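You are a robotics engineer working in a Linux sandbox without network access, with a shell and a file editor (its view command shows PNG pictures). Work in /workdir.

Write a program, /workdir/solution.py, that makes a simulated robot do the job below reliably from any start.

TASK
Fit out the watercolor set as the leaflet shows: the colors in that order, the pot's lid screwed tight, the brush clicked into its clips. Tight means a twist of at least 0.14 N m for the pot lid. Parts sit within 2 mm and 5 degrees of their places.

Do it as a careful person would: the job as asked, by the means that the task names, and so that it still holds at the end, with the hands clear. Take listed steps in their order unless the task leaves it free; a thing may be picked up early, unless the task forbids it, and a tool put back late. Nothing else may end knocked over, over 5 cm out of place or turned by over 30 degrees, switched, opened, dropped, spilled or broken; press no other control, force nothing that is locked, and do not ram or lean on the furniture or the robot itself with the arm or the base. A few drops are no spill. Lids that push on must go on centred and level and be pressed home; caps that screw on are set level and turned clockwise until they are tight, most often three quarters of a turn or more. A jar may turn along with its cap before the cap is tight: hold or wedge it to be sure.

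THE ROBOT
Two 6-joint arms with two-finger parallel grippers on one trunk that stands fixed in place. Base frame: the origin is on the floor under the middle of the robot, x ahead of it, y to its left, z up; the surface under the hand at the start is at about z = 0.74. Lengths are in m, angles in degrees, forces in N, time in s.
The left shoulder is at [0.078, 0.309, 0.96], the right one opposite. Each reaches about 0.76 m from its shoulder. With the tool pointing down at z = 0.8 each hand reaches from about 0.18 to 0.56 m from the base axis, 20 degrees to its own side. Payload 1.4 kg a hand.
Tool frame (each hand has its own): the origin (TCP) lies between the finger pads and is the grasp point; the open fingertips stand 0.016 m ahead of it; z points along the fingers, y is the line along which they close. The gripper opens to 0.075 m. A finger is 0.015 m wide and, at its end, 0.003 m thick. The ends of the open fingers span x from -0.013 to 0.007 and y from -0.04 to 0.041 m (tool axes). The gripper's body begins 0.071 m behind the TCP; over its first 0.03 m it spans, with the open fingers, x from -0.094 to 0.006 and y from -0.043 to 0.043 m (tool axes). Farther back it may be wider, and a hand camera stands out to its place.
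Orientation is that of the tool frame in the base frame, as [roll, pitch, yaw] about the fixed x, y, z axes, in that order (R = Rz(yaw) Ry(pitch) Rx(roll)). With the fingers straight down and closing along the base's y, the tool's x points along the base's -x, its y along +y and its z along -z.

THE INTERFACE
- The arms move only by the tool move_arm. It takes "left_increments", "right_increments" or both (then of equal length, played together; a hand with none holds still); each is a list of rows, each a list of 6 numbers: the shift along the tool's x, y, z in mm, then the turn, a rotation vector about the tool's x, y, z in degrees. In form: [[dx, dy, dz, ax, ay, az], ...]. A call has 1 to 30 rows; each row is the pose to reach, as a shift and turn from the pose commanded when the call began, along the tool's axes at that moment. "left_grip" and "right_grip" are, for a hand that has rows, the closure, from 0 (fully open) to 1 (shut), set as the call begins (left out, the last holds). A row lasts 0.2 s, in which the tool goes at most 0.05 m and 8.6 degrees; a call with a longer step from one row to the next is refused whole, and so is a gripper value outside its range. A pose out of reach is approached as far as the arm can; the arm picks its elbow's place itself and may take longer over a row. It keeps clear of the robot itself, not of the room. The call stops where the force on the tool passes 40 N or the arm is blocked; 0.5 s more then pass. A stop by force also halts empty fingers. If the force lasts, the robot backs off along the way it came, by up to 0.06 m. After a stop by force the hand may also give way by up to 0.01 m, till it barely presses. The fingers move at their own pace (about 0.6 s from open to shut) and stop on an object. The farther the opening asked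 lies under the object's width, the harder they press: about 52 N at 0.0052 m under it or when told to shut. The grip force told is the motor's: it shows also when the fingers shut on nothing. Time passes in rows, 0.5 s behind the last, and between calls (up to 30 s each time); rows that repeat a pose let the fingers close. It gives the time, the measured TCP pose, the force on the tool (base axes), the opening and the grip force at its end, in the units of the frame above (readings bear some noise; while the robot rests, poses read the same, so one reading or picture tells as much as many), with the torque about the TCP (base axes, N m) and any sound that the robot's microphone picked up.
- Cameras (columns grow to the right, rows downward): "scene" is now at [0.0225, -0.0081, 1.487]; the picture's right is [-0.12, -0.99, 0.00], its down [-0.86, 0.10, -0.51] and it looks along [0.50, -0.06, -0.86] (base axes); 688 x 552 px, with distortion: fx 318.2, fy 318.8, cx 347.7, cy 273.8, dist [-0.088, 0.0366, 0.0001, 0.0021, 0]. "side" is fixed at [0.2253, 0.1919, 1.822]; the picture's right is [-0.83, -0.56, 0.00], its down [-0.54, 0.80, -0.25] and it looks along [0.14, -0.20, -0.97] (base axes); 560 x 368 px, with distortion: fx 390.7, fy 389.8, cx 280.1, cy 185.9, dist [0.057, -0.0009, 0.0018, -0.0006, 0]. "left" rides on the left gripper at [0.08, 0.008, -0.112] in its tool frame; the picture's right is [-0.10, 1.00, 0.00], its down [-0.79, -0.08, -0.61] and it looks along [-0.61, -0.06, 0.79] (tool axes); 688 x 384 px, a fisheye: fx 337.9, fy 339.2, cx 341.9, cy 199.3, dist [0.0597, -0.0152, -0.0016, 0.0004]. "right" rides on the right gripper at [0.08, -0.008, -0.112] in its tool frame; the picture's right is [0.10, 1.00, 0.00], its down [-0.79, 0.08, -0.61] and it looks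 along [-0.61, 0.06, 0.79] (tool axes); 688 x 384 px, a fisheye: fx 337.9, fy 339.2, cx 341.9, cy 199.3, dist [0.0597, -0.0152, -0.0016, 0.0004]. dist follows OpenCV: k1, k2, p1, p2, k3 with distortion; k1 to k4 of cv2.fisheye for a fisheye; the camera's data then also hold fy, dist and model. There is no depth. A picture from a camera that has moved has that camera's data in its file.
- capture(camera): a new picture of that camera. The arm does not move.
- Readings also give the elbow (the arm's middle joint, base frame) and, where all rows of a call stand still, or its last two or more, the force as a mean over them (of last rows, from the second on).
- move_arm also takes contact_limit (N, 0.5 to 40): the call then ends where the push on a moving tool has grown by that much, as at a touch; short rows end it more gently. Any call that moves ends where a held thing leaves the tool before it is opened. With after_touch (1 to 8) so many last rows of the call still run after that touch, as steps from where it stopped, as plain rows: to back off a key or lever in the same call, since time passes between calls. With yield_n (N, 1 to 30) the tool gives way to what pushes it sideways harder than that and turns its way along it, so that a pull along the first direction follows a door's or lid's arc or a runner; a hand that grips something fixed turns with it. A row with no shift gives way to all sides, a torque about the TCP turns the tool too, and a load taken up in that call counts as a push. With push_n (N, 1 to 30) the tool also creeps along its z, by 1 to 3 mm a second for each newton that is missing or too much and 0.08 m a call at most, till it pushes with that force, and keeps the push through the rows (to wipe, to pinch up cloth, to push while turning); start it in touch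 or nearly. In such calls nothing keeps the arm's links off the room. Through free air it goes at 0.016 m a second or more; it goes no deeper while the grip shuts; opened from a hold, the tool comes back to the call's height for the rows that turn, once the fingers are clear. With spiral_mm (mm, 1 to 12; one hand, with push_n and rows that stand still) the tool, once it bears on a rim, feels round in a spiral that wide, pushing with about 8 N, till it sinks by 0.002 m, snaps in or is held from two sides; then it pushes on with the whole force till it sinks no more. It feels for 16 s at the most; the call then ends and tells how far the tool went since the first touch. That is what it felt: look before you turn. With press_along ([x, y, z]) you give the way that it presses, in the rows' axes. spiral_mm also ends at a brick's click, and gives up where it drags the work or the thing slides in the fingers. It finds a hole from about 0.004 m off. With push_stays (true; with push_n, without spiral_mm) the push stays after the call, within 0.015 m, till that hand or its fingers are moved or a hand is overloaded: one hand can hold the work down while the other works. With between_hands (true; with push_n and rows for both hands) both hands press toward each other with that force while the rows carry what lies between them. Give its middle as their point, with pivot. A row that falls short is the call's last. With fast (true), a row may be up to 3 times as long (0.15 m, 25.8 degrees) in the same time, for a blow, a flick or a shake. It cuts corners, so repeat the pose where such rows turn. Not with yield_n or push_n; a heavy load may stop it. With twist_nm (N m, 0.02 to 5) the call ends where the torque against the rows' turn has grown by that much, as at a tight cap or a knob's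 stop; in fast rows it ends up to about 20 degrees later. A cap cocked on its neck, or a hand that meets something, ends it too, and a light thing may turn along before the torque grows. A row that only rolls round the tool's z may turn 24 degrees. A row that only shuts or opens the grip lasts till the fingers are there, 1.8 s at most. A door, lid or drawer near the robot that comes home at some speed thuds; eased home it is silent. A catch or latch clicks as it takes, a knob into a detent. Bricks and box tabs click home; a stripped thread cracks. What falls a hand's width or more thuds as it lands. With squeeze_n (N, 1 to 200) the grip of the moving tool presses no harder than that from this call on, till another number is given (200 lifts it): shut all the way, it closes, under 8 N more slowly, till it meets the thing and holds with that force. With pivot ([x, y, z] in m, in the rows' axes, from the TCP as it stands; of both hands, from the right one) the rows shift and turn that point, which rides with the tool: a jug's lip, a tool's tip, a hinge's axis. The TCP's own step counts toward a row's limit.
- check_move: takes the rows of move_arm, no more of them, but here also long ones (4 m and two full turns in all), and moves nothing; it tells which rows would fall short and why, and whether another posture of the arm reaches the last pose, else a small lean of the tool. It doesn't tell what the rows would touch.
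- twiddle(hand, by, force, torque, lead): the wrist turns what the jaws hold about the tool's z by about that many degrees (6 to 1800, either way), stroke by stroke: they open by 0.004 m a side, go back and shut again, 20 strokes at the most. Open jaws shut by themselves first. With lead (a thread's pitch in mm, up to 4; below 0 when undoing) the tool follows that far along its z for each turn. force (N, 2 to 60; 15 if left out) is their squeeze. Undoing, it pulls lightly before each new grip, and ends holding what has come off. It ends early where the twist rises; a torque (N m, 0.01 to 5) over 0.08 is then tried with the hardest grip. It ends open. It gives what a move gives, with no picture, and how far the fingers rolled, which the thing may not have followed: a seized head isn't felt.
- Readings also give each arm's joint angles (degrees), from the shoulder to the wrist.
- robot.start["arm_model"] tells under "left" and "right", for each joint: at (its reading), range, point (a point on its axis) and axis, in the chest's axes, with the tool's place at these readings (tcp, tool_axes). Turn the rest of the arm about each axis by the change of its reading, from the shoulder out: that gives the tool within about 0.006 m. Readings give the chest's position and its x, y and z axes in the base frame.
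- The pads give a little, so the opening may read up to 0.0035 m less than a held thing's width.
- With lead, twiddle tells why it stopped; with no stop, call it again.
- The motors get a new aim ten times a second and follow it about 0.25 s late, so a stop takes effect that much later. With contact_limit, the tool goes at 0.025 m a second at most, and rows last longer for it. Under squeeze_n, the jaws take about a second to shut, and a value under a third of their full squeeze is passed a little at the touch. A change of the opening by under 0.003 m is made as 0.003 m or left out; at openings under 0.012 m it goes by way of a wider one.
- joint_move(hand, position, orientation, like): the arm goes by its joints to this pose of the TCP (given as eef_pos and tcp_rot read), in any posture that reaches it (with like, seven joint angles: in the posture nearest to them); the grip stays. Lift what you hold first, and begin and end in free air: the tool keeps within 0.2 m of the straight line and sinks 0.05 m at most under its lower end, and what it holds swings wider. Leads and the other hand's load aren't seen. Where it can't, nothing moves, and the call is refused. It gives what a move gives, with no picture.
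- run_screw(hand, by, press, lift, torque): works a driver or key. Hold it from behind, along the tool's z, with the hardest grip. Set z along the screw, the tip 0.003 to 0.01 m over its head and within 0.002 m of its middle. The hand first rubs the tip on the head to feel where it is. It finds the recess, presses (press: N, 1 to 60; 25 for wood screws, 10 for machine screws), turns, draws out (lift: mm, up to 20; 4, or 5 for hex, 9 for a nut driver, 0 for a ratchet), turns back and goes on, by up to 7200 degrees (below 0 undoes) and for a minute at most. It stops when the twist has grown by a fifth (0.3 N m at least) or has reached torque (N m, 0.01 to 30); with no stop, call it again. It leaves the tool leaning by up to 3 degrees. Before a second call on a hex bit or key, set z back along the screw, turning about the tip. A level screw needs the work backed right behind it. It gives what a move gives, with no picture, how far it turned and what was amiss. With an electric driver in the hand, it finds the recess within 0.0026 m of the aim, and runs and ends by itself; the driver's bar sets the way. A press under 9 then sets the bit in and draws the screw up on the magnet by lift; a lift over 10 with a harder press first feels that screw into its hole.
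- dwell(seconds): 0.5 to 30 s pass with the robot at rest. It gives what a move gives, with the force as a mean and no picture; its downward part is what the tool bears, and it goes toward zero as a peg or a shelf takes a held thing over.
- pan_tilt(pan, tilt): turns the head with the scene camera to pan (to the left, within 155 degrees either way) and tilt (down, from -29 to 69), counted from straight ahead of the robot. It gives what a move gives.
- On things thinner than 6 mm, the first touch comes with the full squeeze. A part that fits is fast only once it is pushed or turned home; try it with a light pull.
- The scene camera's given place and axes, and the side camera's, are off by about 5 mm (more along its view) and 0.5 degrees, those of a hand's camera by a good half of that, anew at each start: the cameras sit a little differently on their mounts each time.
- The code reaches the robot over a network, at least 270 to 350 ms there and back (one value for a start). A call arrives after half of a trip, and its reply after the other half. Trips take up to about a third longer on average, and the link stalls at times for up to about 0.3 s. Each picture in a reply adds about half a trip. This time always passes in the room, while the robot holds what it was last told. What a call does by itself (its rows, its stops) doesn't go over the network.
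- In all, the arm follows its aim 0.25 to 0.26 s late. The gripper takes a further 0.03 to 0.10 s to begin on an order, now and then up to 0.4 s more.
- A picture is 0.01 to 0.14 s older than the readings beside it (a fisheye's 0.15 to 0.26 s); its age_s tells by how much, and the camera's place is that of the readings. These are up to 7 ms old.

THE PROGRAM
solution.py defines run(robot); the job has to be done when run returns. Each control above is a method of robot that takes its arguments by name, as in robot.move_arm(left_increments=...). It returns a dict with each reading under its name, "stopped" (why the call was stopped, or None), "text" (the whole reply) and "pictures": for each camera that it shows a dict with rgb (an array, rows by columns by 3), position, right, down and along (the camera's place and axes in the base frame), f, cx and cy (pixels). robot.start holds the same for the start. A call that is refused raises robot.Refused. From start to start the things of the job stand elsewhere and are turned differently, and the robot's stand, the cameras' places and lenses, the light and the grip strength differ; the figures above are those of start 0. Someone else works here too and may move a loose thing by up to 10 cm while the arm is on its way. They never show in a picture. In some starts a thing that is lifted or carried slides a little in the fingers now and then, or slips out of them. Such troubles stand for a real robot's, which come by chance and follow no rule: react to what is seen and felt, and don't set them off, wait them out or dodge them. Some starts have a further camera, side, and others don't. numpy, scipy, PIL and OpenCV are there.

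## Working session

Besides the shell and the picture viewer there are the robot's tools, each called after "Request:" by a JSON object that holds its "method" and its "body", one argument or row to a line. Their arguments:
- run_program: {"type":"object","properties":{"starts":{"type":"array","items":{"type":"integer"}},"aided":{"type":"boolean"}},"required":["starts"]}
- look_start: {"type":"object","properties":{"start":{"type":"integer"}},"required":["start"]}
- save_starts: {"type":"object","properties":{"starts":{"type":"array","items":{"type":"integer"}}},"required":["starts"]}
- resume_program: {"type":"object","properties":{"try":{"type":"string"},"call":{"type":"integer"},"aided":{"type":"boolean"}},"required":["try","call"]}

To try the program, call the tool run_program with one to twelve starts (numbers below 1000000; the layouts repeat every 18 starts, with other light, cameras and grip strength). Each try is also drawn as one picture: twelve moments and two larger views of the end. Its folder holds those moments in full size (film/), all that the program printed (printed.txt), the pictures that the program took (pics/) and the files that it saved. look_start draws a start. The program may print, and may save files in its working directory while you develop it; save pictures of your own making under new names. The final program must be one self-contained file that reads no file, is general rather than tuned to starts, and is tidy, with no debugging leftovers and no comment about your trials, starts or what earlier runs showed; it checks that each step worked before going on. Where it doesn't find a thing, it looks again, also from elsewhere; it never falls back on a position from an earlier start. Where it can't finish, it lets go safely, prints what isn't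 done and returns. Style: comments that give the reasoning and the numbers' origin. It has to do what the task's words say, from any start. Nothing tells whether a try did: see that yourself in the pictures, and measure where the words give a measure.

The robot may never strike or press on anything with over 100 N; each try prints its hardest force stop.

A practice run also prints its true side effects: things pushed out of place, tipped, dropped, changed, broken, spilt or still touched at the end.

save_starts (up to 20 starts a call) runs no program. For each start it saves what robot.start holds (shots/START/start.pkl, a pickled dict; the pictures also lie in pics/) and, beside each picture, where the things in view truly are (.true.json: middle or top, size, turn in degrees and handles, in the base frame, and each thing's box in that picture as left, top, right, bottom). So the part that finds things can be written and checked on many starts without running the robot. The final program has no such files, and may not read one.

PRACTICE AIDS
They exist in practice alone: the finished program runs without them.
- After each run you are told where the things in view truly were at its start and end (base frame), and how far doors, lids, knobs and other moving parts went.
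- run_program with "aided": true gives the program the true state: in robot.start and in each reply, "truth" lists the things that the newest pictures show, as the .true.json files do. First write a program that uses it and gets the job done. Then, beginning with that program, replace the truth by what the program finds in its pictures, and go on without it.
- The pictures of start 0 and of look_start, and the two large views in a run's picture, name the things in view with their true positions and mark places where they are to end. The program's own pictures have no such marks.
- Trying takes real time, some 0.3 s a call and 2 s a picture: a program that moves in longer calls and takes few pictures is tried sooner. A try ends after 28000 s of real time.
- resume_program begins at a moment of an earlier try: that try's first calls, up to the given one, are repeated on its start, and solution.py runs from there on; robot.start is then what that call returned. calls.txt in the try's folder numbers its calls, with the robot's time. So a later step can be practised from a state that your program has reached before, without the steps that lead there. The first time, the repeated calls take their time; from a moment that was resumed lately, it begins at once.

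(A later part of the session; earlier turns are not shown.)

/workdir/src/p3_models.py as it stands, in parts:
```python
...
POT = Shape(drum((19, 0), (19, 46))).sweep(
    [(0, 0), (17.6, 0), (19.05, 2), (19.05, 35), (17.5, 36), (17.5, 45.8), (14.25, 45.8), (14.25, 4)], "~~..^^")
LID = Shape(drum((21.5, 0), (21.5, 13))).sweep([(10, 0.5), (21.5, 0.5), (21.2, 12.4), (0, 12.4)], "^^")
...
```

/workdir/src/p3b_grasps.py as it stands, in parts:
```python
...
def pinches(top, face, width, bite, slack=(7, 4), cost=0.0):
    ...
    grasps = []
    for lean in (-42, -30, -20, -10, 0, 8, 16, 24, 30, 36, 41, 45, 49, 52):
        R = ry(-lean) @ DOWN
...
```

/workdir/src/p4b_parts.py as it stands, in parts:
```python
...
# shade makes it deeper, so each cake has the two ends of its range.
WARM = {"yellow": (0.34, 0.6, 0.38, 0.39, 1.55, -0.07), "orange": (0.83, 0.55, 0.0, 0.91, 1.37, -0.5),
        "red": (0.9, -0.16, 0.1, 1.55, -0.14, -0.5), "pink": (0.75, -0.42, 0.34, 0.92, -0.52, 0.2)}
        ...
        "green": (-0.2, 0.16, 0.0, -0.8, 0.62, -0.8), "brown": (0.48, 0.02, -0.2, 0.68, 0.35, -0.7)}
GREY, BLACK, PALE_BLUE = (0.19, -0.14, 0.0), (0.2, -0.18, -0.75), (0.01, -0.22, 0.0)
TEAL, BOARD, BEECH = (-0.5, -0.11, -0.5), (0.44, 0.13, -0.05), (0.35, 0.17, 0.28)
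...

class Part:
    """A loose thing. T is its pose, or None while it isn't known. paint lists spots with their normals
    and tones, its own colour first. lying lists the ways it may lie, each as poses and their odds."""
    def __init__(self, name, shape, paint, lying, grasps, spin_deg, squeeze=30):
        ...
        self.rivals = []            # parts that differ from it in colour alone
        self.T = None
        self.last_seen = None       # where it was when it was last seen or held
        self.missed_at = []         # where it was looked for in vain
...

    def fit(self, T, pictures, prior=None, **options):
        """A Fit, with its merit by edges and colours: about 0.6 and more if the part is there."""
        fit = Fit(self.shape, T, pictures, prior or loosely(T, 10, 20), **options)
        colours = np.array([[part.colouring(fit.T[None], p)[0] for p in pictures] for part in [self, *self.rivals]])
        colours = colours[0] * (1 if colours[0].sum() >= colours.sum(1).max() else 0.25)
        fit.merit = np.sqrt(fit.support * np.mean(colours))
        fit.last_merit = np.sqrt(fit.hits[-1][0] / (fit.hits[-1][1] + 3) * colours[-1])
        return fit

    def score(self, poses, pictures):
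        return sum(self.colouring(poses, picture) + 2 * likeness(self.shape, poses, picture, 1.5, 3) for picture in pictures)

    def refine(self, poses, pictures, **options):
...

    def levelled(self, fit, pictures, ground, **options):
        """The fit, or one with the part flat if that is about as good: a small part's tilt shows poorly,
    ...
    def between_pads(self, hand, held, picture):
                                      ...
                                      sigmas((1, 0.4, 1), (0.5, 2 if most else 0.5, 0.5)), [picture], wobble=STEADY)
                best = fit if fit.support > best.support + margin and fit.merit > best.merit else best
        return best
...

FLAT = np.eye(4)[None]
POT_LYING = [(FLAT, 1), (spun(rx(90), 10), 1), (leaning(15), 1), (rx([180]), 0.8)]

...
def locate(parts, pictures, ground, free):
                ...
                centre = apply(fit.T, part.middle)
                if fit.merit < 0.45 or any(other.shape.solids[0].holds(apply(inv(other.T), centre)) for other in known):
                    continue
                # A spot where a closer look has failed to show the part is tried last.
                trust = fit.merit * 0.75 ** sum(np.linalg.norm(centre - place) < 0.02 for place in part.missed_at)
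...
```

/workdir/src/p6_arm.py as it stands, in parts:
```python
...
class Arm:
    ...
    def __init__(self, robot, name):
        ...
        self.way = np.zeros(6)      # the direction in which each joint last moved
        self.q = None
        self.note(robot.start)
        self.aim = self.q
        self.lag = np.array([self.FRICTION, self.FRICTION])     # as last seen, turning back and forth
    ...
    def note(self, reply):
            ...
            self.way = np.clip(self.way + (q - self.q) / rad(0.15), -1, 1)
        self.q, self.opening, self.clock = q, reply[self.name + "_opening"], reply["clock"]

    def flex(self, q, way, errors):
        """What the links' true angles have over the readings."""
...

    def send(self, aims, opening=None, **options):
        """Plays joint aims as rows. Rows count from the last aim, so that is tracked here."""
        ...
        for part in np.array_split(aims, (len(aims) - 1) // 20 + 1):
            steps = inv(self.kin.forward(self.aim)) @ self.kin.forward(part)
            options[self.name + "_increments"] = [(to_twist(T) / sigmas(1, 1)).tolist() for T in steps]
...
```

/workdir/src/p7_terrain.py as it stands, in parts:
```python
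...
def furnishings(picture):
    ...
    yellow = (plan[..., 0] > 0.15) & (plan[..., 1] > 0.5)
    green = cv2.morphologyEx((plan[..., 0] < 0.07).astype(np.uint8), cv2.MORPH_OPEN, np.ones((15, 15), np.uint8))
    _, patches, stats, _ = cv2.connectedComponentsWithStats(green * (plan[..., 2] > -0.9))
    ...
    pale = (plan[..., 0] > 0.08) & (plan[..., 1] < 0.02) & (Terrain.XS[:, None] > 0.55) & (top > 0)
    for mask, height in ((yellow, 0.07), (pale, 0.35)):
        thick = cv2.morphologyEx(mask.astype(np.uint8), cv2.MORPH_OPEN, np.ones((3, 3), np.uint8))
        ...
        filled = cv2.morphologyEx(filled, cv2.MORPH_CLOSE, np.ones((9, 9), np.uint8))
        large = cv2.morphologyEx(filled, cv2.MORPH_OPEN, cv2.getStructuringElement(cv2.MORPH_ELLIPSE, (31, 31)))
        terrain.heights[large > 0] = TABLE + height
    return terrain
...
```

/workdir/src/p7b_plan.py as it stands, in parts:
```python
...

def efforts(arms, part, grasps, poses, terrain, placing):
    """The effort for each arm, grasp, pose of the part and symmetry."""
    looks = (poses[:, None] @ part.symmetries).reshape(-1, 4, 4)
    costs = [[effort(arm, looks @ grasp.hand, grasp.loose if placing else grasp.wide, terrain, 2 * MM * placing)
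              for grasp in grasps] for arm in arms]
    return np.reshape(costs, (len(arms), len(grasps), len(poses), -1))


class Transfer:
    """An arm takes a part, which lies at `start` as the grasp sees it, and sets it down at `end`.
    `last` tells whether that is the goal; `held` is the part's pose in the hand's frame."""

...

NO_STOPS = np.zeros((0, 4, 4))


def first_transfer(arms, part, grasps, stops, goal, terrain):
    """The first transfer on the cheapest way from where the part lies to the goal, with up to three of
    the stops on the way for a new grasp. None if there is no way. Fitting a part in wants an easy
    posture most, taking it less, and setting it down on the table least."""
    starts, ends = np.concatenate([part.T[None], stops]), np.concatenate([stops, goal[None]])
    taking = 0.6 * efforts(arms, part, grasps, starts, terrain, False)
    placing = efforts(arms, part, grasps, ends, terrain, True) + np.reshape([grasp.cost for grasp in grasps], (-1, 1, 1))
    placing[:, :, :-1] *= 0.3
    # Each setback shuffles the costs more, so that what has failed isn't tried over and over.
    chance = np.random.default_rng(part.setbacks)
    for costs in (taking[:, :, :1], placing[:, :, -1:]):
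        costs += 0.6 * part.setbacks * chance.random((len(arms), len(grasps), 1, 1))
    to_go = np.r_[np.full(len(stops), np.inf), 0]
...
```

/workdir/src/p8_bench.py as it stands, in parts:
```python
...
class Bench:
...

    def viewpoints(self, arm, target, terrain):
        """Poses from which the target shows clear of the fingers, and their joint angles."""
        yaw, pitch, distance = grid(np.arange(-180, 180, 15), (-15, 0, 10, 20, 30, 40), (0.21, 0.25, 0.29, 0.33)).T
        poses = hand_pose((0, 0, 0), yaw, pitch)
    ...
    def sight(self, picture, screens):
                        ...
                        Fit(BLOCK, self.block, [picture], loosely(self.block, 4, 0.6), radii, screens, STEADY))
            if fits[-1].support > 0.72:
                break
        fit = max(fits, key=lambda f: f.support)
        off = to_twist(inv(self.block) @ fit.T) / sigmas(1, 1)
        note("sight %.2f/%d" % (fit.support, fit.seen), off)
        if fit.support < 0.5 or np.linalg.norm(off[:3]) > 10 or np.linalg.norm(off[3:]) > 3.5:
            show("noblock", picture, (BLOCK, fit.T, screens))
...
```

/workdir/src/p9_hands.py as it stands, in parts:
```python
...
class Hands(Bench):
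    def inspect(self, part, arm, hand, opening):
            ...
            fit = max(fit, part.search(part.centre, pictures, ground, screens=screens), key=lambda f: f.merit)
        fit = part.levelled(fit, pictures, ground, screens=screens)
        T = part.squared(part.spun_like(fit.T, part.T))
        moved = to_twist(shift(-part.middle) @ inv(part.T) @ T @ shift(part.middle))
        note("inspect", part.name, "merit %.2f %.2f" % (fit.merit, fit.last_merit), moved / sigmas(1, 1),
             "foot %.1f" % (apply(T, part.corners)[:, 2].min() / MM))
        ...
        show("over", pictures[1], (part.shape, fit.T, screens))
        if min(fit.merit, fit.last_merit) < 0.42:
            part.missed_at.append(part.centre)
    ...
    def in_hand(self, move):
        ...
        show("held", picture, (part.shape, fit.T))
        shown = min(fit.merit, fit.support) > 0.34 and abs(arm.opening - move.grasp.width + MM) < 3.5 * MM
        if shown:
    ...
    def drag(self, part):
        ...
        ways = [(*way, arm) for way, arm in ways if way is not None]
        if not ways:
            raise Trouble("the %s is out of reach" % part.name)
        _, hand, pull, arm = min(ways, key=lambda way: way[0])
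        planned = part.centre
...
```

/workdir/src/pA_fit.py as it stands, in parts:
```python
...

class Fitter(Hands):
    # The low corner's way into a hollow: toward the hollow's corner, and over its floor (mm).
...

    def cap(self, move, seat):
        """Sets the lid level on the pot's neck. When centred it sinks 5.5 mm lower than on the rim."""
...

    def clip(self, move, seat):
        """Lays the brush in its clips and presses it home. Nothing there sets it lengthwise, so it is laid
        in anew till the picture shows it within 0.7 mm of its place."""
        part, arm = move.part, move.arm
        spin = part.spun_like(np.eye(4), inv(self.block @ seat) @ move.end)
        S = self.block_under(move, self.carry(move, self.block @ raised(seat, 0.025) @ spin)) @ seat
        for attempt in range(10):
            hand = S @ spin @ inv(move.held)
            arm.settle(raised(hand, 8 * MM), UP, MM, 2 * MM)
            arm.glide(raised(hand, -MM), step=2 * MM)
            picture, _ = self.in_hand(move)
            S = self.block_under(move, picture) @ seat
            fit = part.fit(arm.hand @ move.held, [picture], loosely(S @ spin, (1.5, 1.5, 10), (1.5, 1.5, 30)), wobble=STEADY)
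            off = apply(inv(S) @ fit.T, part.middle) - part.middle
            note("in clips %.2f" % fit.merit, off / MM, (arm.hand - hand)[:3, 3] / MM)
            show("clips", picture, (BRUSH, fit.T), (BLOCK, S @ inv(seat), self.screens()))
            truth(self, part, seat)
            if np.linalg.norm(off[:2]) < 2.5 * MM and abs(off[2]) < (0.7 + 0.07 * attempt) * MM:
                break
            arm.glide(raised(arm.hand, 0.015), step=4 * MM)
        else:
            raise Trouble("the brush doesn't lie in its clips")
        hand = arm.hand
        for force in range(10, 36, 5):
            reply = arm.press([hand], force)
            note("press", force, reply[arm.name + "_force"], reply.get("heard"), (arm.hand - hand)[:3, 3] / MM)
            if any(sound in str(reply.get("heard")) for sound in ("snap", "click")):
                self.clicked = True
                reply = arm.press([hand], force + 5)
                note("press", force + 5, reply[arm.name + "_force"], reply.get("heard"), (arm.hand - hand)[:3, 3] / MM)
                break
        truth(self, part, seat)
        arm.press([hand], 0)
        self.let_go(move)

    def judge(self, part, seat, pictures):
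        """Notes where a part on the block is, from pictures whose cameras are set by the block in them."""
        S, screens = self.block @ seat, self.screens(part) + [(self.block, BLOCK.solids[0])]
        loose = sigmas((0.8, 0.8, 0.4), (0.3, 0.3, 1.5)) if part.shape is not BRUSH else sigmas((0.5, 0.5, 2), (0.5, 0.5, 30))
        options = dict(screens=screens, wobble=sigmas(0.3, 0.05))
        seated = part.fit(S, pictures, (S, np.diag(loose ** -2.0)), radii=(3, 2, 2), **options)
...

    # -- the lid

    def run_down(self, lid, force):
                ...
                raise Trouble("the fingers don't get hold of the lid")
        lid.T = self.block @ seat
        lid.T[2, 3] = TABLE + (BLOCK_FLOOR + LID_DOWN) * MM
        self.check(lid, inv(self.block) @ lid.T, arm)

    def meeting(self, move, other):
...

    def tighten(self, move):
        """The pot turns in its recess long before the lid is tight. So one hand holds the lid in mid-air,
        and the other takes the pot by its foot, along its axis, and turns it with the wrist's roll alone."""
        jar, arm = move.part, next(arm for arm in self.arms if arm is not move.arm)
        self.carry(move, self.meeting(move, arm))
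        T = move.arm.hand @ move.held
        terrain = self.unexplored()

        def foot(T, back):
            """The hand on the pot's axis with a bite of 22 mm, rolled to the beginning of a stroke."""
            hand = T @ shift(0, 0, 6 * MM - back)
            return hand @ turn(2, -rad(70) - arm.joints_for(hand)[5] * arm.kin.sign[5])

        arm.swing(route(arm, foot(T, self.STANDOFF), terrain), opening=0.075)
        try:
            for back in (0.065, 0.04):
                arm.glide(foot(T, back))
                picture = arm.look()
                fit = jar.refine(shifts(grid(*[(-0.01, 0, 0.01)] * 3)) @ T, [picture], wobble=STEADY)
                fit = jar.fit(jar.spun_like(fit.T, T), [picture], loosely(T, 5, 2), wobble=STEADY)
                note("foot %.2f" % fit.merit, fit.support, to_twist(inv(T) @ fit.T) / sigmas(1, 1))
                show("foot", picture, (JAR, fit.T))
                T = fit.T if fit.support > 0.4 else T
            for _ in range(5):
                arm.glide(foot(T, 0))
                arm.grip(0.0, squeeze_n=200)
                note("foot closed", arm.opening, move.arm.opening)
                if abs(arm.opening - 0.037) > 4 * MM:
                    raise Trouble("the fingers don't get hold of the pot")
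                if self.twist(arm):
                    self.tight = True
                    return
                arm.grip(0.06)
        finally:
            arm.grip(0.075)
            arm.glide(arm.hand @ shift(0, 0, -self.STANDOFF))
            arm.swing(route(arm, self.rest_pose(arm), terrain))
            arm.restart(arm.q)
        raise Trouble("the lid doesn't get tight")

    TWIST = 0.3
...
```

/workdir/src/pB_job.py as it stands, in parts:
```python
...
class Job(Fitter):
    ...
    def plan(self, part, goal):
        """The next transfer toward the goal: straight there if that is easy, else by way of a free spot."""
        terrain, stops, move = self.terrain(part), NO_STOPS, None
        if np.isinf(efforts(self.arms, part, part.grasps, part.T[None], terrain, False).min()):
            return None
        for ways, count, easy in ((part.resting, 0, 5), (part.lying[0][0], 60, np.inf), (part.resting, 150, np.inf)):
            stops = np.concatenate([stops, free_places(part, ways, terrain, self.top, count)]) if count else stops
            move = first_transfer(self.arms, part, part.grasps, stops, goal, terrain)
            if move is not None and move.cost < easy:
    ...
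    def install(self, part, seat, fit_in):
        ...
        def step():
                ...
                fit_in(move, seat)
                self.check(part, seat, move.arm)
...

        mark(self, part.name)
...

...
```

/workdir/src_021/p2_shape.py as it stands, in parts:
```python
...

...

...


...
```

View /workdir/tmp/a.png

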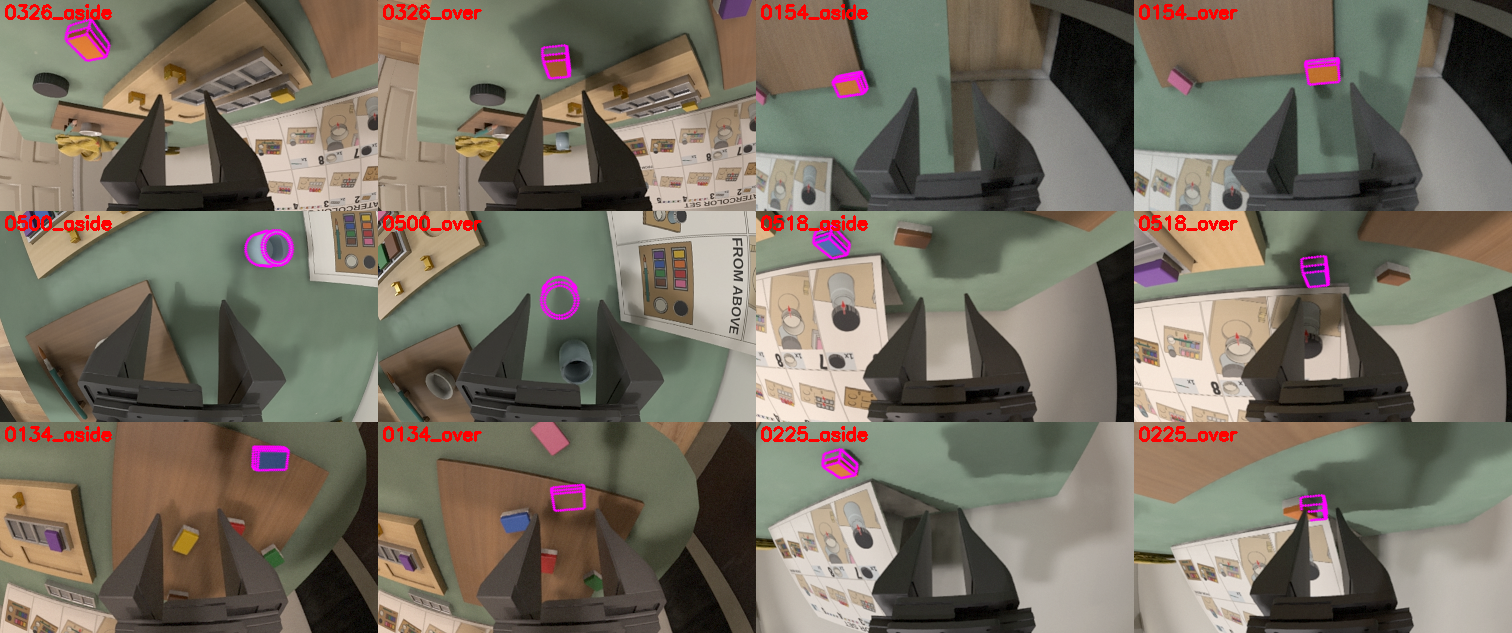

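```bash
cd /workdir; cat > tmp/e1.py <<'E'
import sys; sys.path.insert(0,'tmp')
from sub import *
# ---- arm
swap('p6_arm.py','    def send(self, aims','            steps = inv(self.kin.forward(self.aim))','''    def paced(self, aims):
        """The aims, with more between them wherever a step is too long for a row. Near the stretched elbow
        the hand trails the readings by up to 45 mm, and for a second, unless shoulder and elbow turn slowly."""
        rows = [self.aim]
        for aim in aims:
            step = to_twist(inv(self.kin.forward(rows[-1])) @ self.kin.forward(aim))
            limit = np.interp(min(aim[2], rows[-1][2]), rad([22, 30, 45, 60]), rad([1, 1.6, 4, 8]))
            count = max(np.linalg.norm(step[:3]) / 0.045, np.linalg.norm(step[3:]) / rad(8),
                        np.abs(aim - rows[-1])[1:3].max() / limit)
            rows += list(np.linspace(rows[-1], aim, int(count) + 2)[1:])
        stretched = np.min(rows, 0)[2] < rad(48) and np.ptp(rows, axis=0).max() > rad(2)
        return np.array(rows[1:] + rows[-1:] * (3 if stretched else 0))

    def send(self, aims, opening=None, **options):
        """Plays joint aims as rows. Rows count from the last aim, so that is tracked here."""
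        aims = self.paced(aims)
        for part in np.array_split(aims, (len(aims) - 1) // 20 + 1):
''')
sub('p6_arm.py','''        self.q, self.opening, self.clock = q, reply[self.name + "_opening"], reply["clock"]
''','''        self.q, self.opening, self.clock = q, reply[self.name + "_opening"], reply["clock"]
        self.snapped |= any(sound in str(reply.get("heard")) for sound in ("snap", "click"))
''')
sub('p6_arm.py','''        self.q = None
        self.note(robot.start)''','''        self.q = None
        self.snapped = False        # whether a snap has been heard
        self.note(robot.start)''')
# ---- models, grasps
sub('p3_models.py','(14.25, 4)], "~~..^^")','(14.25, 4)], "^~..^^")')
sub('p3b_grasps.py','for lean in (-42, -30,','for lean in (-30,')
# ---- terrain
sub('p7_terrain.py','''    for mask, height in ((yellow, 0.07), (pale, 0.35)):''','''    for mask, width, height in ((yellow, 0.06, 0.07), (pale, 0.13, 0.35)):''')
sub('p7_terrain.py','''        large = cv2.morphologyEx(filled, cv2.MORPH_OPEN, cv2.getStructuringElement(cv2.MORPH_ELLIPSE, (31, 31)))
        terrain.heights[large > 0] = TABLE + height''','''        # A rack that lies before the leaflet is as pale, but much narrower.
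        large = Terrain(np.float32(opened(filled, width))).grown_by(width / 8) * opened(filled, 0.06)
        terrain.heights[large > 0] = TABLE + height''')
sub('p7_terrain.py','''    green = cv2.morphologyEx((plan[..., 0] < 0.07).astype(np.uint8), cv2.MORPH_OPEN, np.ones((15, 15), np.uint8))''','''    green = opened(plan[..., 0] < 0.07, 0.03)''')
# ---- parts
swap('p4b_parts.py','WARM = {','GREY, BLACK','''WARM = {"yellow": (0.34, 0.6, 0.38, 0.4, 2.3, -0.4), "orange": (0.83, 0.55, 0.0, 0.95, 1.85, -0.8),
        "red": (0.9, -0.16, 0.1, 1.9, -0.13, -0.8), "pink": (0.75, -0.42, 0.34, 1.0, -0.57, 0.13)}
COOL = {"purple": (0.5, -0.73, -0.05, 0.83, -1.22, -0.42), "blue": (0.01, -0.6, 0.03, -0.53, -1.0, -0.46),
        "green": (-0.2, 0.16, 0.0, -1.05, 0.8, -1.1), "brown": (0.48, 0.02, -0.2, 0.7, 0.4, -0.75)}
''')
swap('p4b_parts.py','    def fit(self, T, pictures, prior','    def score(self','''    def fit(self, T, pictures, prior=None, **options):
        """A Fit, with its merit by edges and colours: about 0.6 and more if the part is there."""
        fit = Fit(self.shape, T, pictures, prior or loosely(T, 10, 20), **options)
        fit.merit = np.sqrt(fit.support * np.mean([self.colouring(fit.T[None], picture) for picture in pictures]))
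        return fit

    def mistaken(self, T, pictures):
        """Whether the colours at a pose are rather those of another part."""
        colours = [sum(part.colouring(T[None], picture)[0] for picture in pictures) for part in [self, *self.rivals]]
        return colours[0] < max(colours)

''')
sub('p4b_parts.py','''        self.T = None
        self.last_seen''','''        self.alikes = FLAT          # turns after which it has about the same outline
        self.perches = NO_POSES     # how it may sit, in its seat's frame, if it isn't home
        self.T = None
        self.last_seen''')
sub('p4b_parts.py','''FLAT = np.eye(4)[None]
POT_LYING''','''POT_LYING''')
sub('p4b_parts.py','''class Part:
''','''FLAT, NO_POSES = np.eye(4)[None], np.zeros((0, 4, 4))


class Part:
''')
sub('p4b_parts.py','''        self.alikes = FLAT          # turns after which it has about the same outline
        self.perches = NO_POSES     # how it may sit, in its seat's frame, if it isn't home
''','''        self.flips = about(self.middle, rx([180])) if shape is POT else NO_POSES    # turns that keep its outline
''')
sub('p4b_parts.py','''    def levelled(self''','''    def held_to(self, T, pictures, **options):
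        """The best fit within the play that a hollow leaves round T."""
        steps = np.linspace(-1.5, 1.5, 5) * MM
        poses = (T @ shifts(grid(steps, steps, [0]))[:, None] @ rz([-2, 0, 2])).reshape(-1, 4, 4)
        T = poses[self.score(poses, pictures).argmax()]
        return self.fit_within(T, shift(T[:3, 3]), sigmas((0.8, 0.8, 0.4), (0.3, 0.3, 1.5)), pictures, **options)

    def levelled(self''')
sub('p4b_parts.py','''                if fit.merit < 0.45 or any(other.shape.solids[0].holds(apply(inv(other.T), centre)) for other in known):
                    continue
''','''                if fit.merit < 0.45 or part.mistaken(fit.T, views) or apply(fit.T, part.corners)[:, 2].min() < TABLE - 0.01:
                    continue
                if any(other.shape.solids[0].holds(apply(inv(other.T), centre)) for other in known):
                    continue
''')
sub('p2_shape.py','''        self.support = good / (self.seen + 5)''','''        self.support = good / (self.seen + 5)
        self.last_support = self.hits[-1][0] / (self.hits[-1][1] + 3)''')
# ---- plan
swap('p7b_plan.py','def efforts(','class Transfer','''def efforts(arms, part, grasps, poses, terrain, placing):
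    """The effort for each arm, grasp, pose of the part and symmetry. On the block the fingertips come
    within 2 mm of the rims, which is less than a part's height is known to."""
    looks = (poses[:, None] @ part.symmetries).reshape(-1, 4, 4)
    give = 2 * MM if placing else 4 * MM * (terrain.under(apply(poses[0], part.middle), 0) > TABLE + 0.012)
    costs = [[effort(arm, looks @ grasp.hand, grasp.loose if placing else grasp.wide, terrain, give)
              for grasp in grasps] for arm in arms]
    return np.reshape(costs, (len(arms), len(grasps), len(poses), -1))


''')
sub('p7b_plan.py','''NO_STOPS = np.zeros((0, 4, 4))


def first_transfer(arms, part, grasps, stops, goal, terrain):''','''def first_transfer(arms, part, grasps, stops, goal, terrain, fitting=0):''')
sub('p7b_plan.py','''    posture most, taking it less, and setting it down on the table least."""''','''    posture most, taking it less, and setting it down on the table least. `fitting` is what the way into
    the goal costs for each arm, grasp and symmetry."""''')
sub('p7b_plan.py','''    placing = efforts(arms, part, grasps, ends, terrain, True) + np.reshape([grasp.cost for grasp in grasps], (-1, 1, 1))
''','''    placing = efforts(arms, part, grasps, ends, terrain, True)
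    placing[:, :, -1] = np.maximum(placing[:, :, -1], fitting)
    placing += np.reshape([grasp.cost for grasp in grasps], (-1, 1, 1))
''')
sub('p7b_plan.py','costs += 0.6 * part.setbacks *','costs += part.setbacks *')
# ---- bench
sub('p8_bench.py','''            if fits[-1].support > 0.72:
                break
        fit = max(fits, key=lambda f: f.support)
''','''            # Where the load hides most of the block, a shadow may pass for an edge; so nearness counts too.
            fits[-1].merit = fits[-1].support - (np.linalg.norm((fits[-1].T - self.block)[:3, 3]) / 0.02) ** 2
            if fits[-1].merit > 0.7:
                break
        fit = max(fits, key=lambda f: f.merit)
''')
sub('p8_bench.py','if fit.support < 0.5 or np.linalg.norm(off[:3]) > 10','if fit.support < 0.45 or np.linalg.norm(off[:3]) > 10')
sub('p8_bench.py','''    def viewpoints(self, arm, target, terrain):''','''    def viewpoints(self, arm, target, terrain, distances=(0.21, 0.25, 0.29, 0.33)):''')
sub('p8_bench.py','(-15, 0, 10, 20, 30, 40), (0.21, 0.25, 0.29, 0.33)).T','(-15, 0, 10, 20, 30, 40), distances).T')
# ---- hands
sub('p9_hands.py','''        fit = part.levelled(fit, pictures, ground, screens=screens)
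''','''        fit = max([fit] + [part.refine((fit.T @ flip)[None], pictures, screens=screens) for flip in part.flips],
                  key=lambda f: f.support)
        fit = part.levelled(fit, pictures, ground, screens=screens)
''')
sub('p9_hands.py','(fit.merit, fit.last_merit), moved','(fit.merit, fit.last_support), moved')
sub('p9_hands.py','if min(fit.merit, fit.last_merit) < 0.42:','if fit.merit < 0.36 or fit.last_support < 0.38 or part.mistaken(fit.T, pictures):')
sub('p9_hands.py','shown = min(fit.merit, fit.support) > 0.34 and','shown = fit.support > 0.36 and')
sub('p9_hands.py','''        if not ways:
            raise Trouble("the %s is out of reach" % part.name)''','''        if not ways:
            part.T = None
            raise Trouble("the %s is out of reach" % part.name)''')
sub('p4b_parts.py','if fit.support > best.support + margin and fit.merit > best.merit else best','if fit.support > best.support + margin and fit.merit > 0.9 * best.merit else best')
sub('pB_job.py','self.terrain(part), NO_STOPS, None','self.terrain(part), NO_POSES, None')
sub('pB_job.py','JAR_LEANING_GRASPS, NO_STOPS','JAR_LEANING_GRASPS, NO_POSES')
E
python tmp/e1.py && cat tmp/sub.py
```

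```text
def sub(f,a,b):
    s=open('/workdir/src/'+f).read(); assert s.count(a)==1,(f,a,s.count(a)); open('/workdir/src/'+f,'w').write(s.replace(a,b))
def swap(f,start,end,new):
    s=open('/workdir/src/'+f).read(); a=s.index(start); b=s.index(end,a) if end else len(s); open('/workdir/src/'+f,'w').write(s[:a]+new+s[b:])
```

```bash
cd /workdir; cat > tmp/e2.py <<'E'
import sys; sys.path.insert(0,'tmp')
from sub import *
sub('p4b_parts.py','''        poses = (T @ shifts(grid(steps, steps, [0]))[:, None] @ rz([-2, 0, 2])).reshape(-1, 4, 4)
''','''        poses = (shifts(grid(steps, steps, [0]))[:, None] @ about(T[:3, 3], rz([-2, 0, 2])) @ T).reshape(-1, 4, 4)
''')
swap('pA_fit.py','class Fitter(Hands):','    def cap(self','''SLANTS = [(side, tilt) for tilt in (1, 0.7, 0.45, 0.2) for side in ((1, 1), (1, -1), (-1, 1), (-1, -1))]


def run_up(part):
    """How far short of its seat a part comes down (mm). Along a rack the next cake is only 6 mm off."""
    return np.array([-3 if part.shape is CAKE else -4.5, -4.5])


def perches(part):
    """How a part may sit, in its seat's frame, if it isn't home: an edge on the rim, all on it, or upside down."""
    if part.shape is BRUSH:
        return [shift(6 * MM, 0, 0)]
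    return ([slanted(part, side, 1, -2.5, 0) for side in ((1, 0), (-1, 0), (0, 1), (0, -1))]
            + [slanted(part, side, 0, 2.5, 4.6) for side, _ in SLANTS[:4]] + list(part.flips))


class Fitter(Hands):
    def slant_costs(self, arm, part, hand, opening, S, terrain):
        """What each of the SLANTS into the seat S costs, for a hand that holds the part at `hand`.
        The terrain is too coarse for fingers between cakes, so their gap to those is reckoned here."""
        keys = ((run_up(part), 6), (run_up(part), 0), (1, 0))
        hands = S @ np.array([[slanted(part, side, tilt, *key) for key in keys] for side, tilt in SLANTS]) @ hand
        costs = effort(arm, hands.reshape(-1, 4, 4), opening, terrain, 8 * MM).reshape(hands.shape[:2]).max(1)
        tips, gap = apply(hands, hand_points(opening, arm.side)[0]), np.full(len(SLANTS), 2.5 * MM)
        for T, solid in self.screens(part):
            if solid is CAKE.solids[0]:
                gap = np.minimum(gap, solid.distance(apply(inv(T), tips)).min((1, 2)))
        return np.minimum(costs, 99) + [12 * (1 - tilt) for _, tilt in SLANTS] + 1.5 * (2.5 - gap / MM)

    def fitting_costs(self, part, goal, terrain):
        """The cost of the best slant for each arm, grasp and symmetry. Round parts have room all round."""
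        costs = efforts(self.arms, part, part.grasps, goal[None], terrain, True)[:, :, 0]
        for a, g, k in [] if part.round else np.argwhere(np.isfinite(costs)):
            hand = part.symmetries[k] @ part.grasps[g].hand
            costs[a, g, k] = self.slant_costs(self.arms[a], part, hand, part.grasps[g].width, goal, terrain).min()
        return costs

    def insert(self, move, seat):
        """Sets the held part into a hollow. That leaves under 1 mm a side and has no lead-in, and the arm
        can't be aimed so well. So the part comes down corner first, slides toward the hollow's corner
        till the walls stop it, and is levelled there: that catches about 4 mm either way."""
        part, arm, back, bias = move.part, move.arm, run_up(move.part), np.zeros(3)
        spin = part.spun_like(np.eye(4), inv(self.block @ seat) @ move.end)
        costs = self.slant_costs(arm, part, spin @ inv(move.held), move.grasp.width, self.block @ seat, self.terrain())
        note("costs", costs[:8])
        for _ in range(4):
            side, tilt = SLANTS[costs.argmin()]
            note("insert", side, tilt)
            picture = self.carry(move, self.block @ seat @ slanted(part, side, tilt, back - 2, 20) @ spin)
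            S = self.block_under(move, picture) @ seat
            show("hover", picture, (BLOCK, S @ inv(seat), self.screens()))
            keys = ((tilt, back - 2, 13), (tilt, back, 6), (tilt, back, -2.5), (tilt, 3, -3), (tilt, 8, -3), (0, 6, -3), (0, 2, -3))
            arm.glide(*[S @ shift(bias) @ slanted(part, side, *key) @ spin @ inv(move.held) for key in keys], step=2.5 * MM)
            note("level", to_twist(inv(S @ spin) @ arm.hand @ move.held) / sigmas(1, 1), arm.reply[arm.name + "_force"])
            picture, _ = self.in_hand(move)
            off = apply(inv(self.block_under(move, picture) @ seat) @ arm.hand @ move.held, part.middle) - part.middle
            note("set", off / MM)
            truth(self, part, seat)
            # On the rim it is 4.6 mm too high.
            if off[2] < 3.5 * MM:
                return self.let_go(move)
            arm.glide(raised(arm.hand, 0.018), step=4 * MM)
            # The arm would miss in the same way again, so the next try leans and aims against the miss.
            miss = np.clip(off[:2], -5 * MM, 5 * MM)
            bias[:2] -= 0.4 * miss
            costs += [2 * (other == side) + miss @ other / (4 * MM) for other, _ in SLANTS]
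        raise Trouble("the %s doesn't go in" % part.name)

''')
swap('pA_fit.py','    def clip(self','    # -- the lid','''    def clip(self, move, seat):
        """Lays the brush in its clips and presses it till it snaps in. Nothing there sets it lengthwise, and it
        snaps only within 2 mm of its place, so it is pressed where the picture shows it within about 1 mm.
        Where it doesn't snap even so, the picture is off, and it is tried a little to either side."""
        part, arm = move.part, move.arm
        spin = part.spun_like(np.eye(4), inv(self.block @ seat) @ move.end)
        S = self.block_under(move, self.carry(move, self.block @ raised(seat, 0.025) @ spin)) @ seat
        arm.snapped = False
        for along in np.array([0, 1.5, -1.5, 0.7, -0.7]) * MM:
            for attempt in range(6):
                hand = S @ shift(0, 0, along) @ spin @ inv(move.held)
                arm.settle(raised(hand, 8 * MM), UP, MM, 2 * MM)
                arm.glide(raised(hand, -MM), step=2 * MM)
                picture, _ = self.in_hand(move)
                S = self.block_under(move, picture) @ seat
                fit = part.fit(arm.hand @ move.held, [picture], loosely(S @ spin, (1.5, 1.5, 10), (1.5, 1.5, 30)), wobble=STEADY)
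                off = apply(inv(S) @ fit.T, part.middle) - part.middle - (0, 0, along)
                note("in clips %.2f" % fit.merit, along / MM, off / MM, (arm.hand - hand)[:3, 3] / MM, arm.snapped)
                show("clips", picture, (BRUSH, fit.T), (BLOCK, S @ inv(seat), self.screens()))
                truth(self, part, seat)
                if arm.snapped or np.linalg.norm(off[:2]) < 2.5 * MM and abs(off[2]) < (0.8 + 0.15 * attempt) * MM:
                    self.press_home(arm)
                    break
                arm.glide(raised(arm.hand, 0.015), step=4 * MM)
            truth(self, part, seat)
            if arm.snapped:
                self.clicked = True
                return self.let_go(move)
            arm.glide(raised(arm.hand, 0.015), step=4 * MM)
        raise Trouble("the brush doesn't click into its clips")

    @staticmethod
    def press_home(arm):
        """Bears down harder and harder, and once more after the snap. From 25 N on the handle slides in the fingers."""
        hand = arm.hand
        for force in (10, 15, 20, 24):
            snapped = arm.snapped
            reply = arm.press([hand], force)
            note("press", force, reply[arm.name + "_force"], reply.get("heard"), (arm.hand - hand)[:3, 3] / MM)
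            if snapped and force > 10:
                break
        arm.press([hand], 0)

    def judge(self, part, seat, pictures, benefit=0.03):
        """Notes where a part on the block is, and tells whether that is its seat. A free fit can bend to
        stray edges, so the seat is held against the likely wrong poses, each with the same play.
        The seat has the benefit of the doubt by so much support."""
        S = self.block @ seat
        options = dict(screens=self.screens(part) + [(self.block, BLOCK.solids[0])], wobble=sigmas(0.4, 0.08))
        seated, *others = [part.held_to(S @ T, pictures, **options) for T in (np.eye(4), *perches(part))]
        wrong = max(others, key=lambda fit: fit.support)
        free = part.refine(np.array([wrong.T, seated.T, part.T]), pictures, **options)
        note("JUDGE", part.name, "seated %.2f/%.2f wrong %d %.2f free %.2f/%.2f" % (seated.merit, seated.support, others.index(wrong), wrong.support, free.merit, free.support),
             to_twist(inv(S) @ part.spun_like(free.T, S)) / sigmas(1, 1), to_twist(inv(S) @ seated.T) / sigmas(1, 1))
        for k, picture in enumerate(pictures):
            show("judge%d" % k, picture, (part.shape, free.T, options["screens"]), (part.shape, S, options["screens"]))
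        truth(self, part, seat)
        if (seated.merit > 0.4 and seated.support + benefit > max(wrong.support, free.support - 0.12, 0.48)
                and not part.mistaken(seated.T, pictures)):
            part.T, part.seat, part.last_seen = seated.T, inv(self.block) @ seated.T, S[:3, 3]
        elif free.merit > 0.42:
            part.lies(part.spun_like(free.T, S), self.terrain(part))
        else:
            part.T = part.seat = None
        return part.seat is not None

    def set_by_block(self, picture):
        """The picture, with its camera's place taken from the block in it."""
        picture.T = self.block @ inv(self.sight(picture, self.screens())) @ picture.T
        return picture

    def two_views(self, arm, spot):
        """Close pictures of a spot on the block, slanting and from sides far apart, so that heights show."""
        terrain = self.terrain()
        poses, q = self.viewpoints(arm, spot, terrain, (0.16, 0.185, 0.21, 0.25))
        if not len(poses):
            raise Trouble("the %s hand can't look at the block" % arm.name)
        sights = (poses @ arm.lens)[:, :3, 3] - spot
        costs = ((angle_between(sights, UP) - 40) / 15) ** 2 + np.linalg.norm(sights, axis=1) / 0.04 + np.abs(q - arm.q).max(1)
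        pairs = costs[:, None] + costs + (np.maximum(65 - angle_between(sights[:, None], sights), 0) / 12) ** 2
        pictures = []
        for i in sorted(np.unravel_index(pairs.argmin(), pairs.shape), key=lambda i: np.abs(q[i] - arm.q).max()):
            self.travel(arm, poses[i], terrain, opening=0.075)
            pictures.append(self.set_by_block(arm.look()))
        return pictures

    def check(self, part, seat, arm):
        """Looks whether the part that the arm has just left sits in its seat."""
        return self.judge(part, seat, self.two_views(arm, apply(self.block @ seat, part.middle)))

''')
sub('pA_fit.py','''        lid.T = self.block @ seat
        lid.T[2, 3] = TABLE + (BLOCK_FLOOR + LID_DOWN) * MM
        self.check(lid, inv(self.block) @ lid.T, arm)
''','''        pictures = self.two_views(arm, lid.centre)
        for height in (LID_DOWN, LID_SET):
            lid.T = self.block @ raised(seat, (BLOCK_FLOOR + height) * MM - seat[2, 3])
            if self.judge(lid, inv(self.block) @ lid.T, pictures, 0.08):
                break
''')
swap('pA_fit.py','    def tighten(self',None,'''    def tighten(self, move):
        """The pot turns in its recess long before the lid is tight. So one hand holds the lid in mid-air,
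        and the other takes the pot by its foot, along its axis, and turns it with the wrist's roll alone."""
        arm, terrain = next(arm for arm in self.arms if arm is not move.arm), self.unexplored()
        self.carry(move, self.meeting(move, arm))
        # On the pot's axis with a bite of 22 mm, rolled to the beginning of a stroke.
        hand = move.arm.hand @ move.held @ shift(0, 0, 6 * MM)
        hand = hand @ turn(2, -rad(80) - arm.joints_for(hand)[5] * arm.kin.sign[5])
        arm.swing(route(arm, hand @ shift(0, 0, -self.STANDOFF), terrain), opening=0.075)
        try:
            for _ in range(5):
                arm.glide(hand)
                idle = np.mean([self.roll(arm) for _ in range(5)][1:])
                arm.grip(0.0, squeeze_n=200)
                note("foot closed", arm.opening, move.arm.opening, "idle %.2f" % idle)
                if abs(arm.opening - 0.037) > 4 * MM:
                    raise Trouble("the fingers don't get hold of the pot")
                twists = [0]
                for _ in range(36):
                    twists.append(self.roll(arm) - idle)
                    if np.mean(twists[-2:]) > self.TWIST:
                        self.tight = True
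                        return
                arm.grip(0.07)
        finally:
            arm.grip(0.075)
            arm.glide(arm.hand @ shift(0, 0, -self.STANDOFF))
            arm.swing(route(arm, self.rest_pose(arm), terrain))
            arm.restart(arm.q)
        raise Trouble("the lid doesn't get tight")

    TWIST = 0.25        # N m over the wrist's own friction: 0.14 are asked, and a reading is good to 0.04
    STANDOFF = 0.085

    @staticmethod
    def roll(arm):
        """Rolls the wrist clockwise by a small step. Returns the twist that this takes."""
        aim = arm.aim + rad([0, 0, 0, 0, 0, 4]) * arm.kin.sign
        reply = arm.send([aim, aim])
        torque = -np.array(reply[arm.name + "_ft_torque"]) @ arm.hand[:3, 2]
        note("twist %.1f lag %.2f torque %.3f" % (np.degrees(arm.q[5]), np.degrees(arm.aim - arm.q)[5], torque), reply.get("heard"), reply[arm.name + "_force"], arm.opening)
        return torque
''')
sub('p2_shape.py','''    def holds(self, point):
        return (self.planes[:, :3] @ point + self.planes[:, 3] < 0).all()
''','''    def distance(self, points):
        """How far points lie outside the solid's farthest face; below 0 within it."""
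        return (points @ self.planes[:, :3].T + self.planes[:, 3]).max(-1)
''')
sub('p4b_parts.py','other.shape.solids[0].holds(apply(inv(other.T), centre)) for','other.shape.solids[0].distance(apply(inv(other.T), centre)) < 0 for')
sub('pB_job.py','''        for ways, count, easy in''','''        fitting = self.fitting_costs(part, goal, terrain)
        for ways, count, easy in''')
sub('pB_job.py','part.grasps, stops, goal, terrain)','part.grasps, stops, goal, terrain, fitting)')
sub('pB_job.py','''                self.check(part, seat, move.arm)
                part.setbacks += part.seat is None
''','''                if not self.check(part, seat, move.arm):
                    raise Trouble("the %s doesn't sit right" % part.name)
''')
sub('pB_job.py','picture.worth(part.centre[None])[0])[-3:])','picture.worth(part.centre[None])[0])[-3:], 0.15)')
E
python tmp/e2.py && python build.py; grep -n "def about" -A6 src/p1_base.py; grep -n "def angle_between" -A3 src/p1_base.py; cd dev; python no.py 023_start0 'twist|foot|MARK t' | cut -c1-100; python - <<'E'
import kin0
for nm,kw,r in kin0.readlog('/workdir/runs/023_start17'):
    if isinstance(r,dict) and r.get('n') in range(690,712) and nm=='move_arm': print(r['n'],{k:(v[-1] if 'incr' in k else v) for k,v in kw.items()} if any('incr' in k and len(v)==2 for k,v in kw.items()) else list(kw))
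E
python no.py 023_start17 'twist|foot cl' | cut -c1-60; python no.py 023_start9 'twist|foot cl' | cut -c1-60
```

```text
2492 lines
114:def about(point, T):
115-    """The motion T, taken about a point in place of the origin."""
116-    return shift(point) @ T @ shift(-np.asarray(point))
117-
118-
119-def heading(v):
120-    return np.degrees(np.arctan2(v[..., 1], v[..., 0]))
123:def angle_between(a, b):
124-    return np.degrees(np.arccos(np.clip(np.sum(unit(a) * unit(b), -1), -1, 1)))
125-
126-
[84] inspect rack merit 0.69 0.70 [1.7 0.2 -2.1 2.3 -0.5 -0.] foot 738.0
[104] inspect rack merit 0.77 0.76 [-1.5 -0.5 -1.1 0. -0. -0.] foot 738.9
[140] inspect rack merit 0.71 0.70 [-0.2 0.9 -2.1 -0. -0. -0.3] foot 745.9
[166] inspect yellow cake merit 0.78 0.76 [-0.5 3.3 1.7 0. 0. 0.9] foot 749.7
[186] inspect yellow cake merit 0.67 0.52 [2.6 2.9 2. -0. 0. 0.4] foot 751.7
[210] inspect orange cake merit 0.76 0.77 [0.2 -0.6 -0.5 -0. -0. -0.3] foot 739.5
[230] inspect orange cake merit 0.83 0.83 [0.7 -0. 1.3 -0. 0. 0.6] foot 741.3
[252] inspect red cake merit 0.73 0.65 [-2.1 0.5 1.8 0. 0. -0.] foot 749.8
[274] inspect pink cake merit 0.80 0.78 [-1.5 -0.8 1.3 -0. 0. -0.5] foot 741.6
[295] inspect purple cake merit 0.78 0.75 [-1.5 1.5 0.7 0. 0. 0.5] foot 748.7
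[317] inspect blue cake merit 0.81 0.83 [0.6 0.6 1.5 0. 0. 0.3] foot 741.5
[332] inspect blue cake merit 0.84 0.84 [0.7 1.3 0.6 -0. 0. 0.2] foot 740.6
[356] inspect green cake merit 0.84 0.86 [-1.2 2.4 -1.1 0.8 -0.6 0.4] foot 738.5
[378] inspect brown cake merit 0.79 0.81 [-0.4 0.6 -1.7 -0. -0. 0.6] foot 738.3
[410] inspect brown cake merit 0.76 0.76 [2.6 -2.5 3.3 0.3 -9.5 -1.3] foot 762.4
[420] inspect brown cake merit 0.79 0.76 [-1.7 0.9 -1. -0. -0. 1.9] foot 761.5
[442] inspect pot merit 0.57 0.50 [3.4 2.2 -10.3 -0.3 5.4 -0.] foot 728.0
[447] inspect pot merit 0.80 0.86 [-2.8 -4.8 -0.5 0.3 -5.4 -0.] foot 741.5
[470] inspect lid merit 0.68 0.64 [1.2 0.1 0.2 -0. -0. -0.] foot 740.2
[555] inspect lid merit 0.79 0.74 [1.3 0.6 -2. 4.5 -0.4 0.] foot 788.2
[576] inspect lid merit 0.77 0.72 [-0.5 -0.6 2.3 -0. 0. -0.] foot 788.1
[649] MARK tighten real 2064 clock 1321.2
[654] inspect closed pot merit 0.58 0.28 [2.8 -0.9 -0.5 0.1 0.1 0.] foot 752.1
[692] inspect closed pot merit 0.75 0.69 [-0.7 -0.2 0.2 0. 0. 0.] foot 752.5
[710] MARK tighten real 2323 clock 1448.2
[715] inspect closed pot merit 0.59 0.31 [1.8 -0.2 -1.4 -0. 0.1 0.] foot 751.9
[728] inspect closed pot merit 0.04 0.06 [-6.2 -4.6 -21.3 -72.8 -66.9 -72.8] foot 729.5
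[741] inspect closed pot merit 0.04 0.04 [-25.1 8.9 -6.9 70.3 -68.6 70.3] foot 735.8
[756] inspect closed pot merit 0.00 0.00 [-0.2 20.4 12.7 -0. 0. -0.] foot 760.7
[773] inspect closed pot merit 0.17 0.21 [-21.7 -19. -26.9 -0. -0. -0.] foot 713.1
[789] inspect closed pot merit 0.02 0.03 [-2.3 8.4 -1.4 -140.8 -87.6 -0.] foot 734.1
[834] inspect closed pot merit 0.76 0.77 [-1. -0.1 0.9 0. 0. 0.] foot 753.2
[853] MARK tighten real 2885 clock 1763.6
[858] inspect closed pot merit 0.65 0.46 [0.3 -0.5 2.4 0.2 0. 0.] foot 754.7
[869] foot 0.44 0.55 [-8.6 -1.2 11.7 -0.4 0.2 0.]
[871] foot 0.45 0.60 [7.2 2.4 -9.3 5.1 -5.8 -0.]
[874] foot closed 0.03 0.04
[875] twist 66.3 lag -2.14 torque 0.15 None [-0.2, -1.2, 0.9] 0.03
[876] twist 60.6 lag -2.50 torque 0.29 None [0.4, -1.4, 0.0] 0.03
[877] twist 54.9 lag -2.82 torque 0.33 None [-1.1, -2.5, 0.0] 0.03
[900] inspect dish merit 0.64 0.69 [-1.1 0.3 -0.8 -0. 0. -0.] foot 747.2
[922] inspect brush merit 0.61 0.68 [2.4 -0.9 0.8 -0.2 -0. -0.] foot 754.5
690 ['right_increments']
691 ['right_increments']
693 ['right_increments']
694 ['right_increments', 'right_grip']
695 ['right_increments']
696 ['right_increments']
698 ['right_increments']
700 ['right_increments']
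701 ['right_increments']
703 ['left_increments', 'left_grip']
704 ['left_increments', 'left_grip']
706 ['left_increments', 'left_grip']
708 ['left_increments']
709 ['left_increments']
710 ['squeeze_n', 'left_increments', 'left_grip']
[724] foot closed 0.03 0.04
[725] twist -57.9 lag 1.74 torque 0.24 None [-0.6, -0.5, 1.1
[726] twist -52.3 lag 2.18 torque 0.30 None [0.8, 1.0, 0.4] 
[783] foot closed 0.03 0.04
[784] twist 65.8 lag -1.76 torque 0.26 None [1.9, -2.8, 2.9]
[785] twist 60.6 lag -2.56 torque 0.23 None [0.0, -0.1, 0.7]
[786] twist 55.1 lag -3.07 torque 0.28 None [-0.9, -1.4, 1.6
[787] twist 49.9 lag -3.93 torque 0.43 None [0.3, -1.3, 1.7]
```

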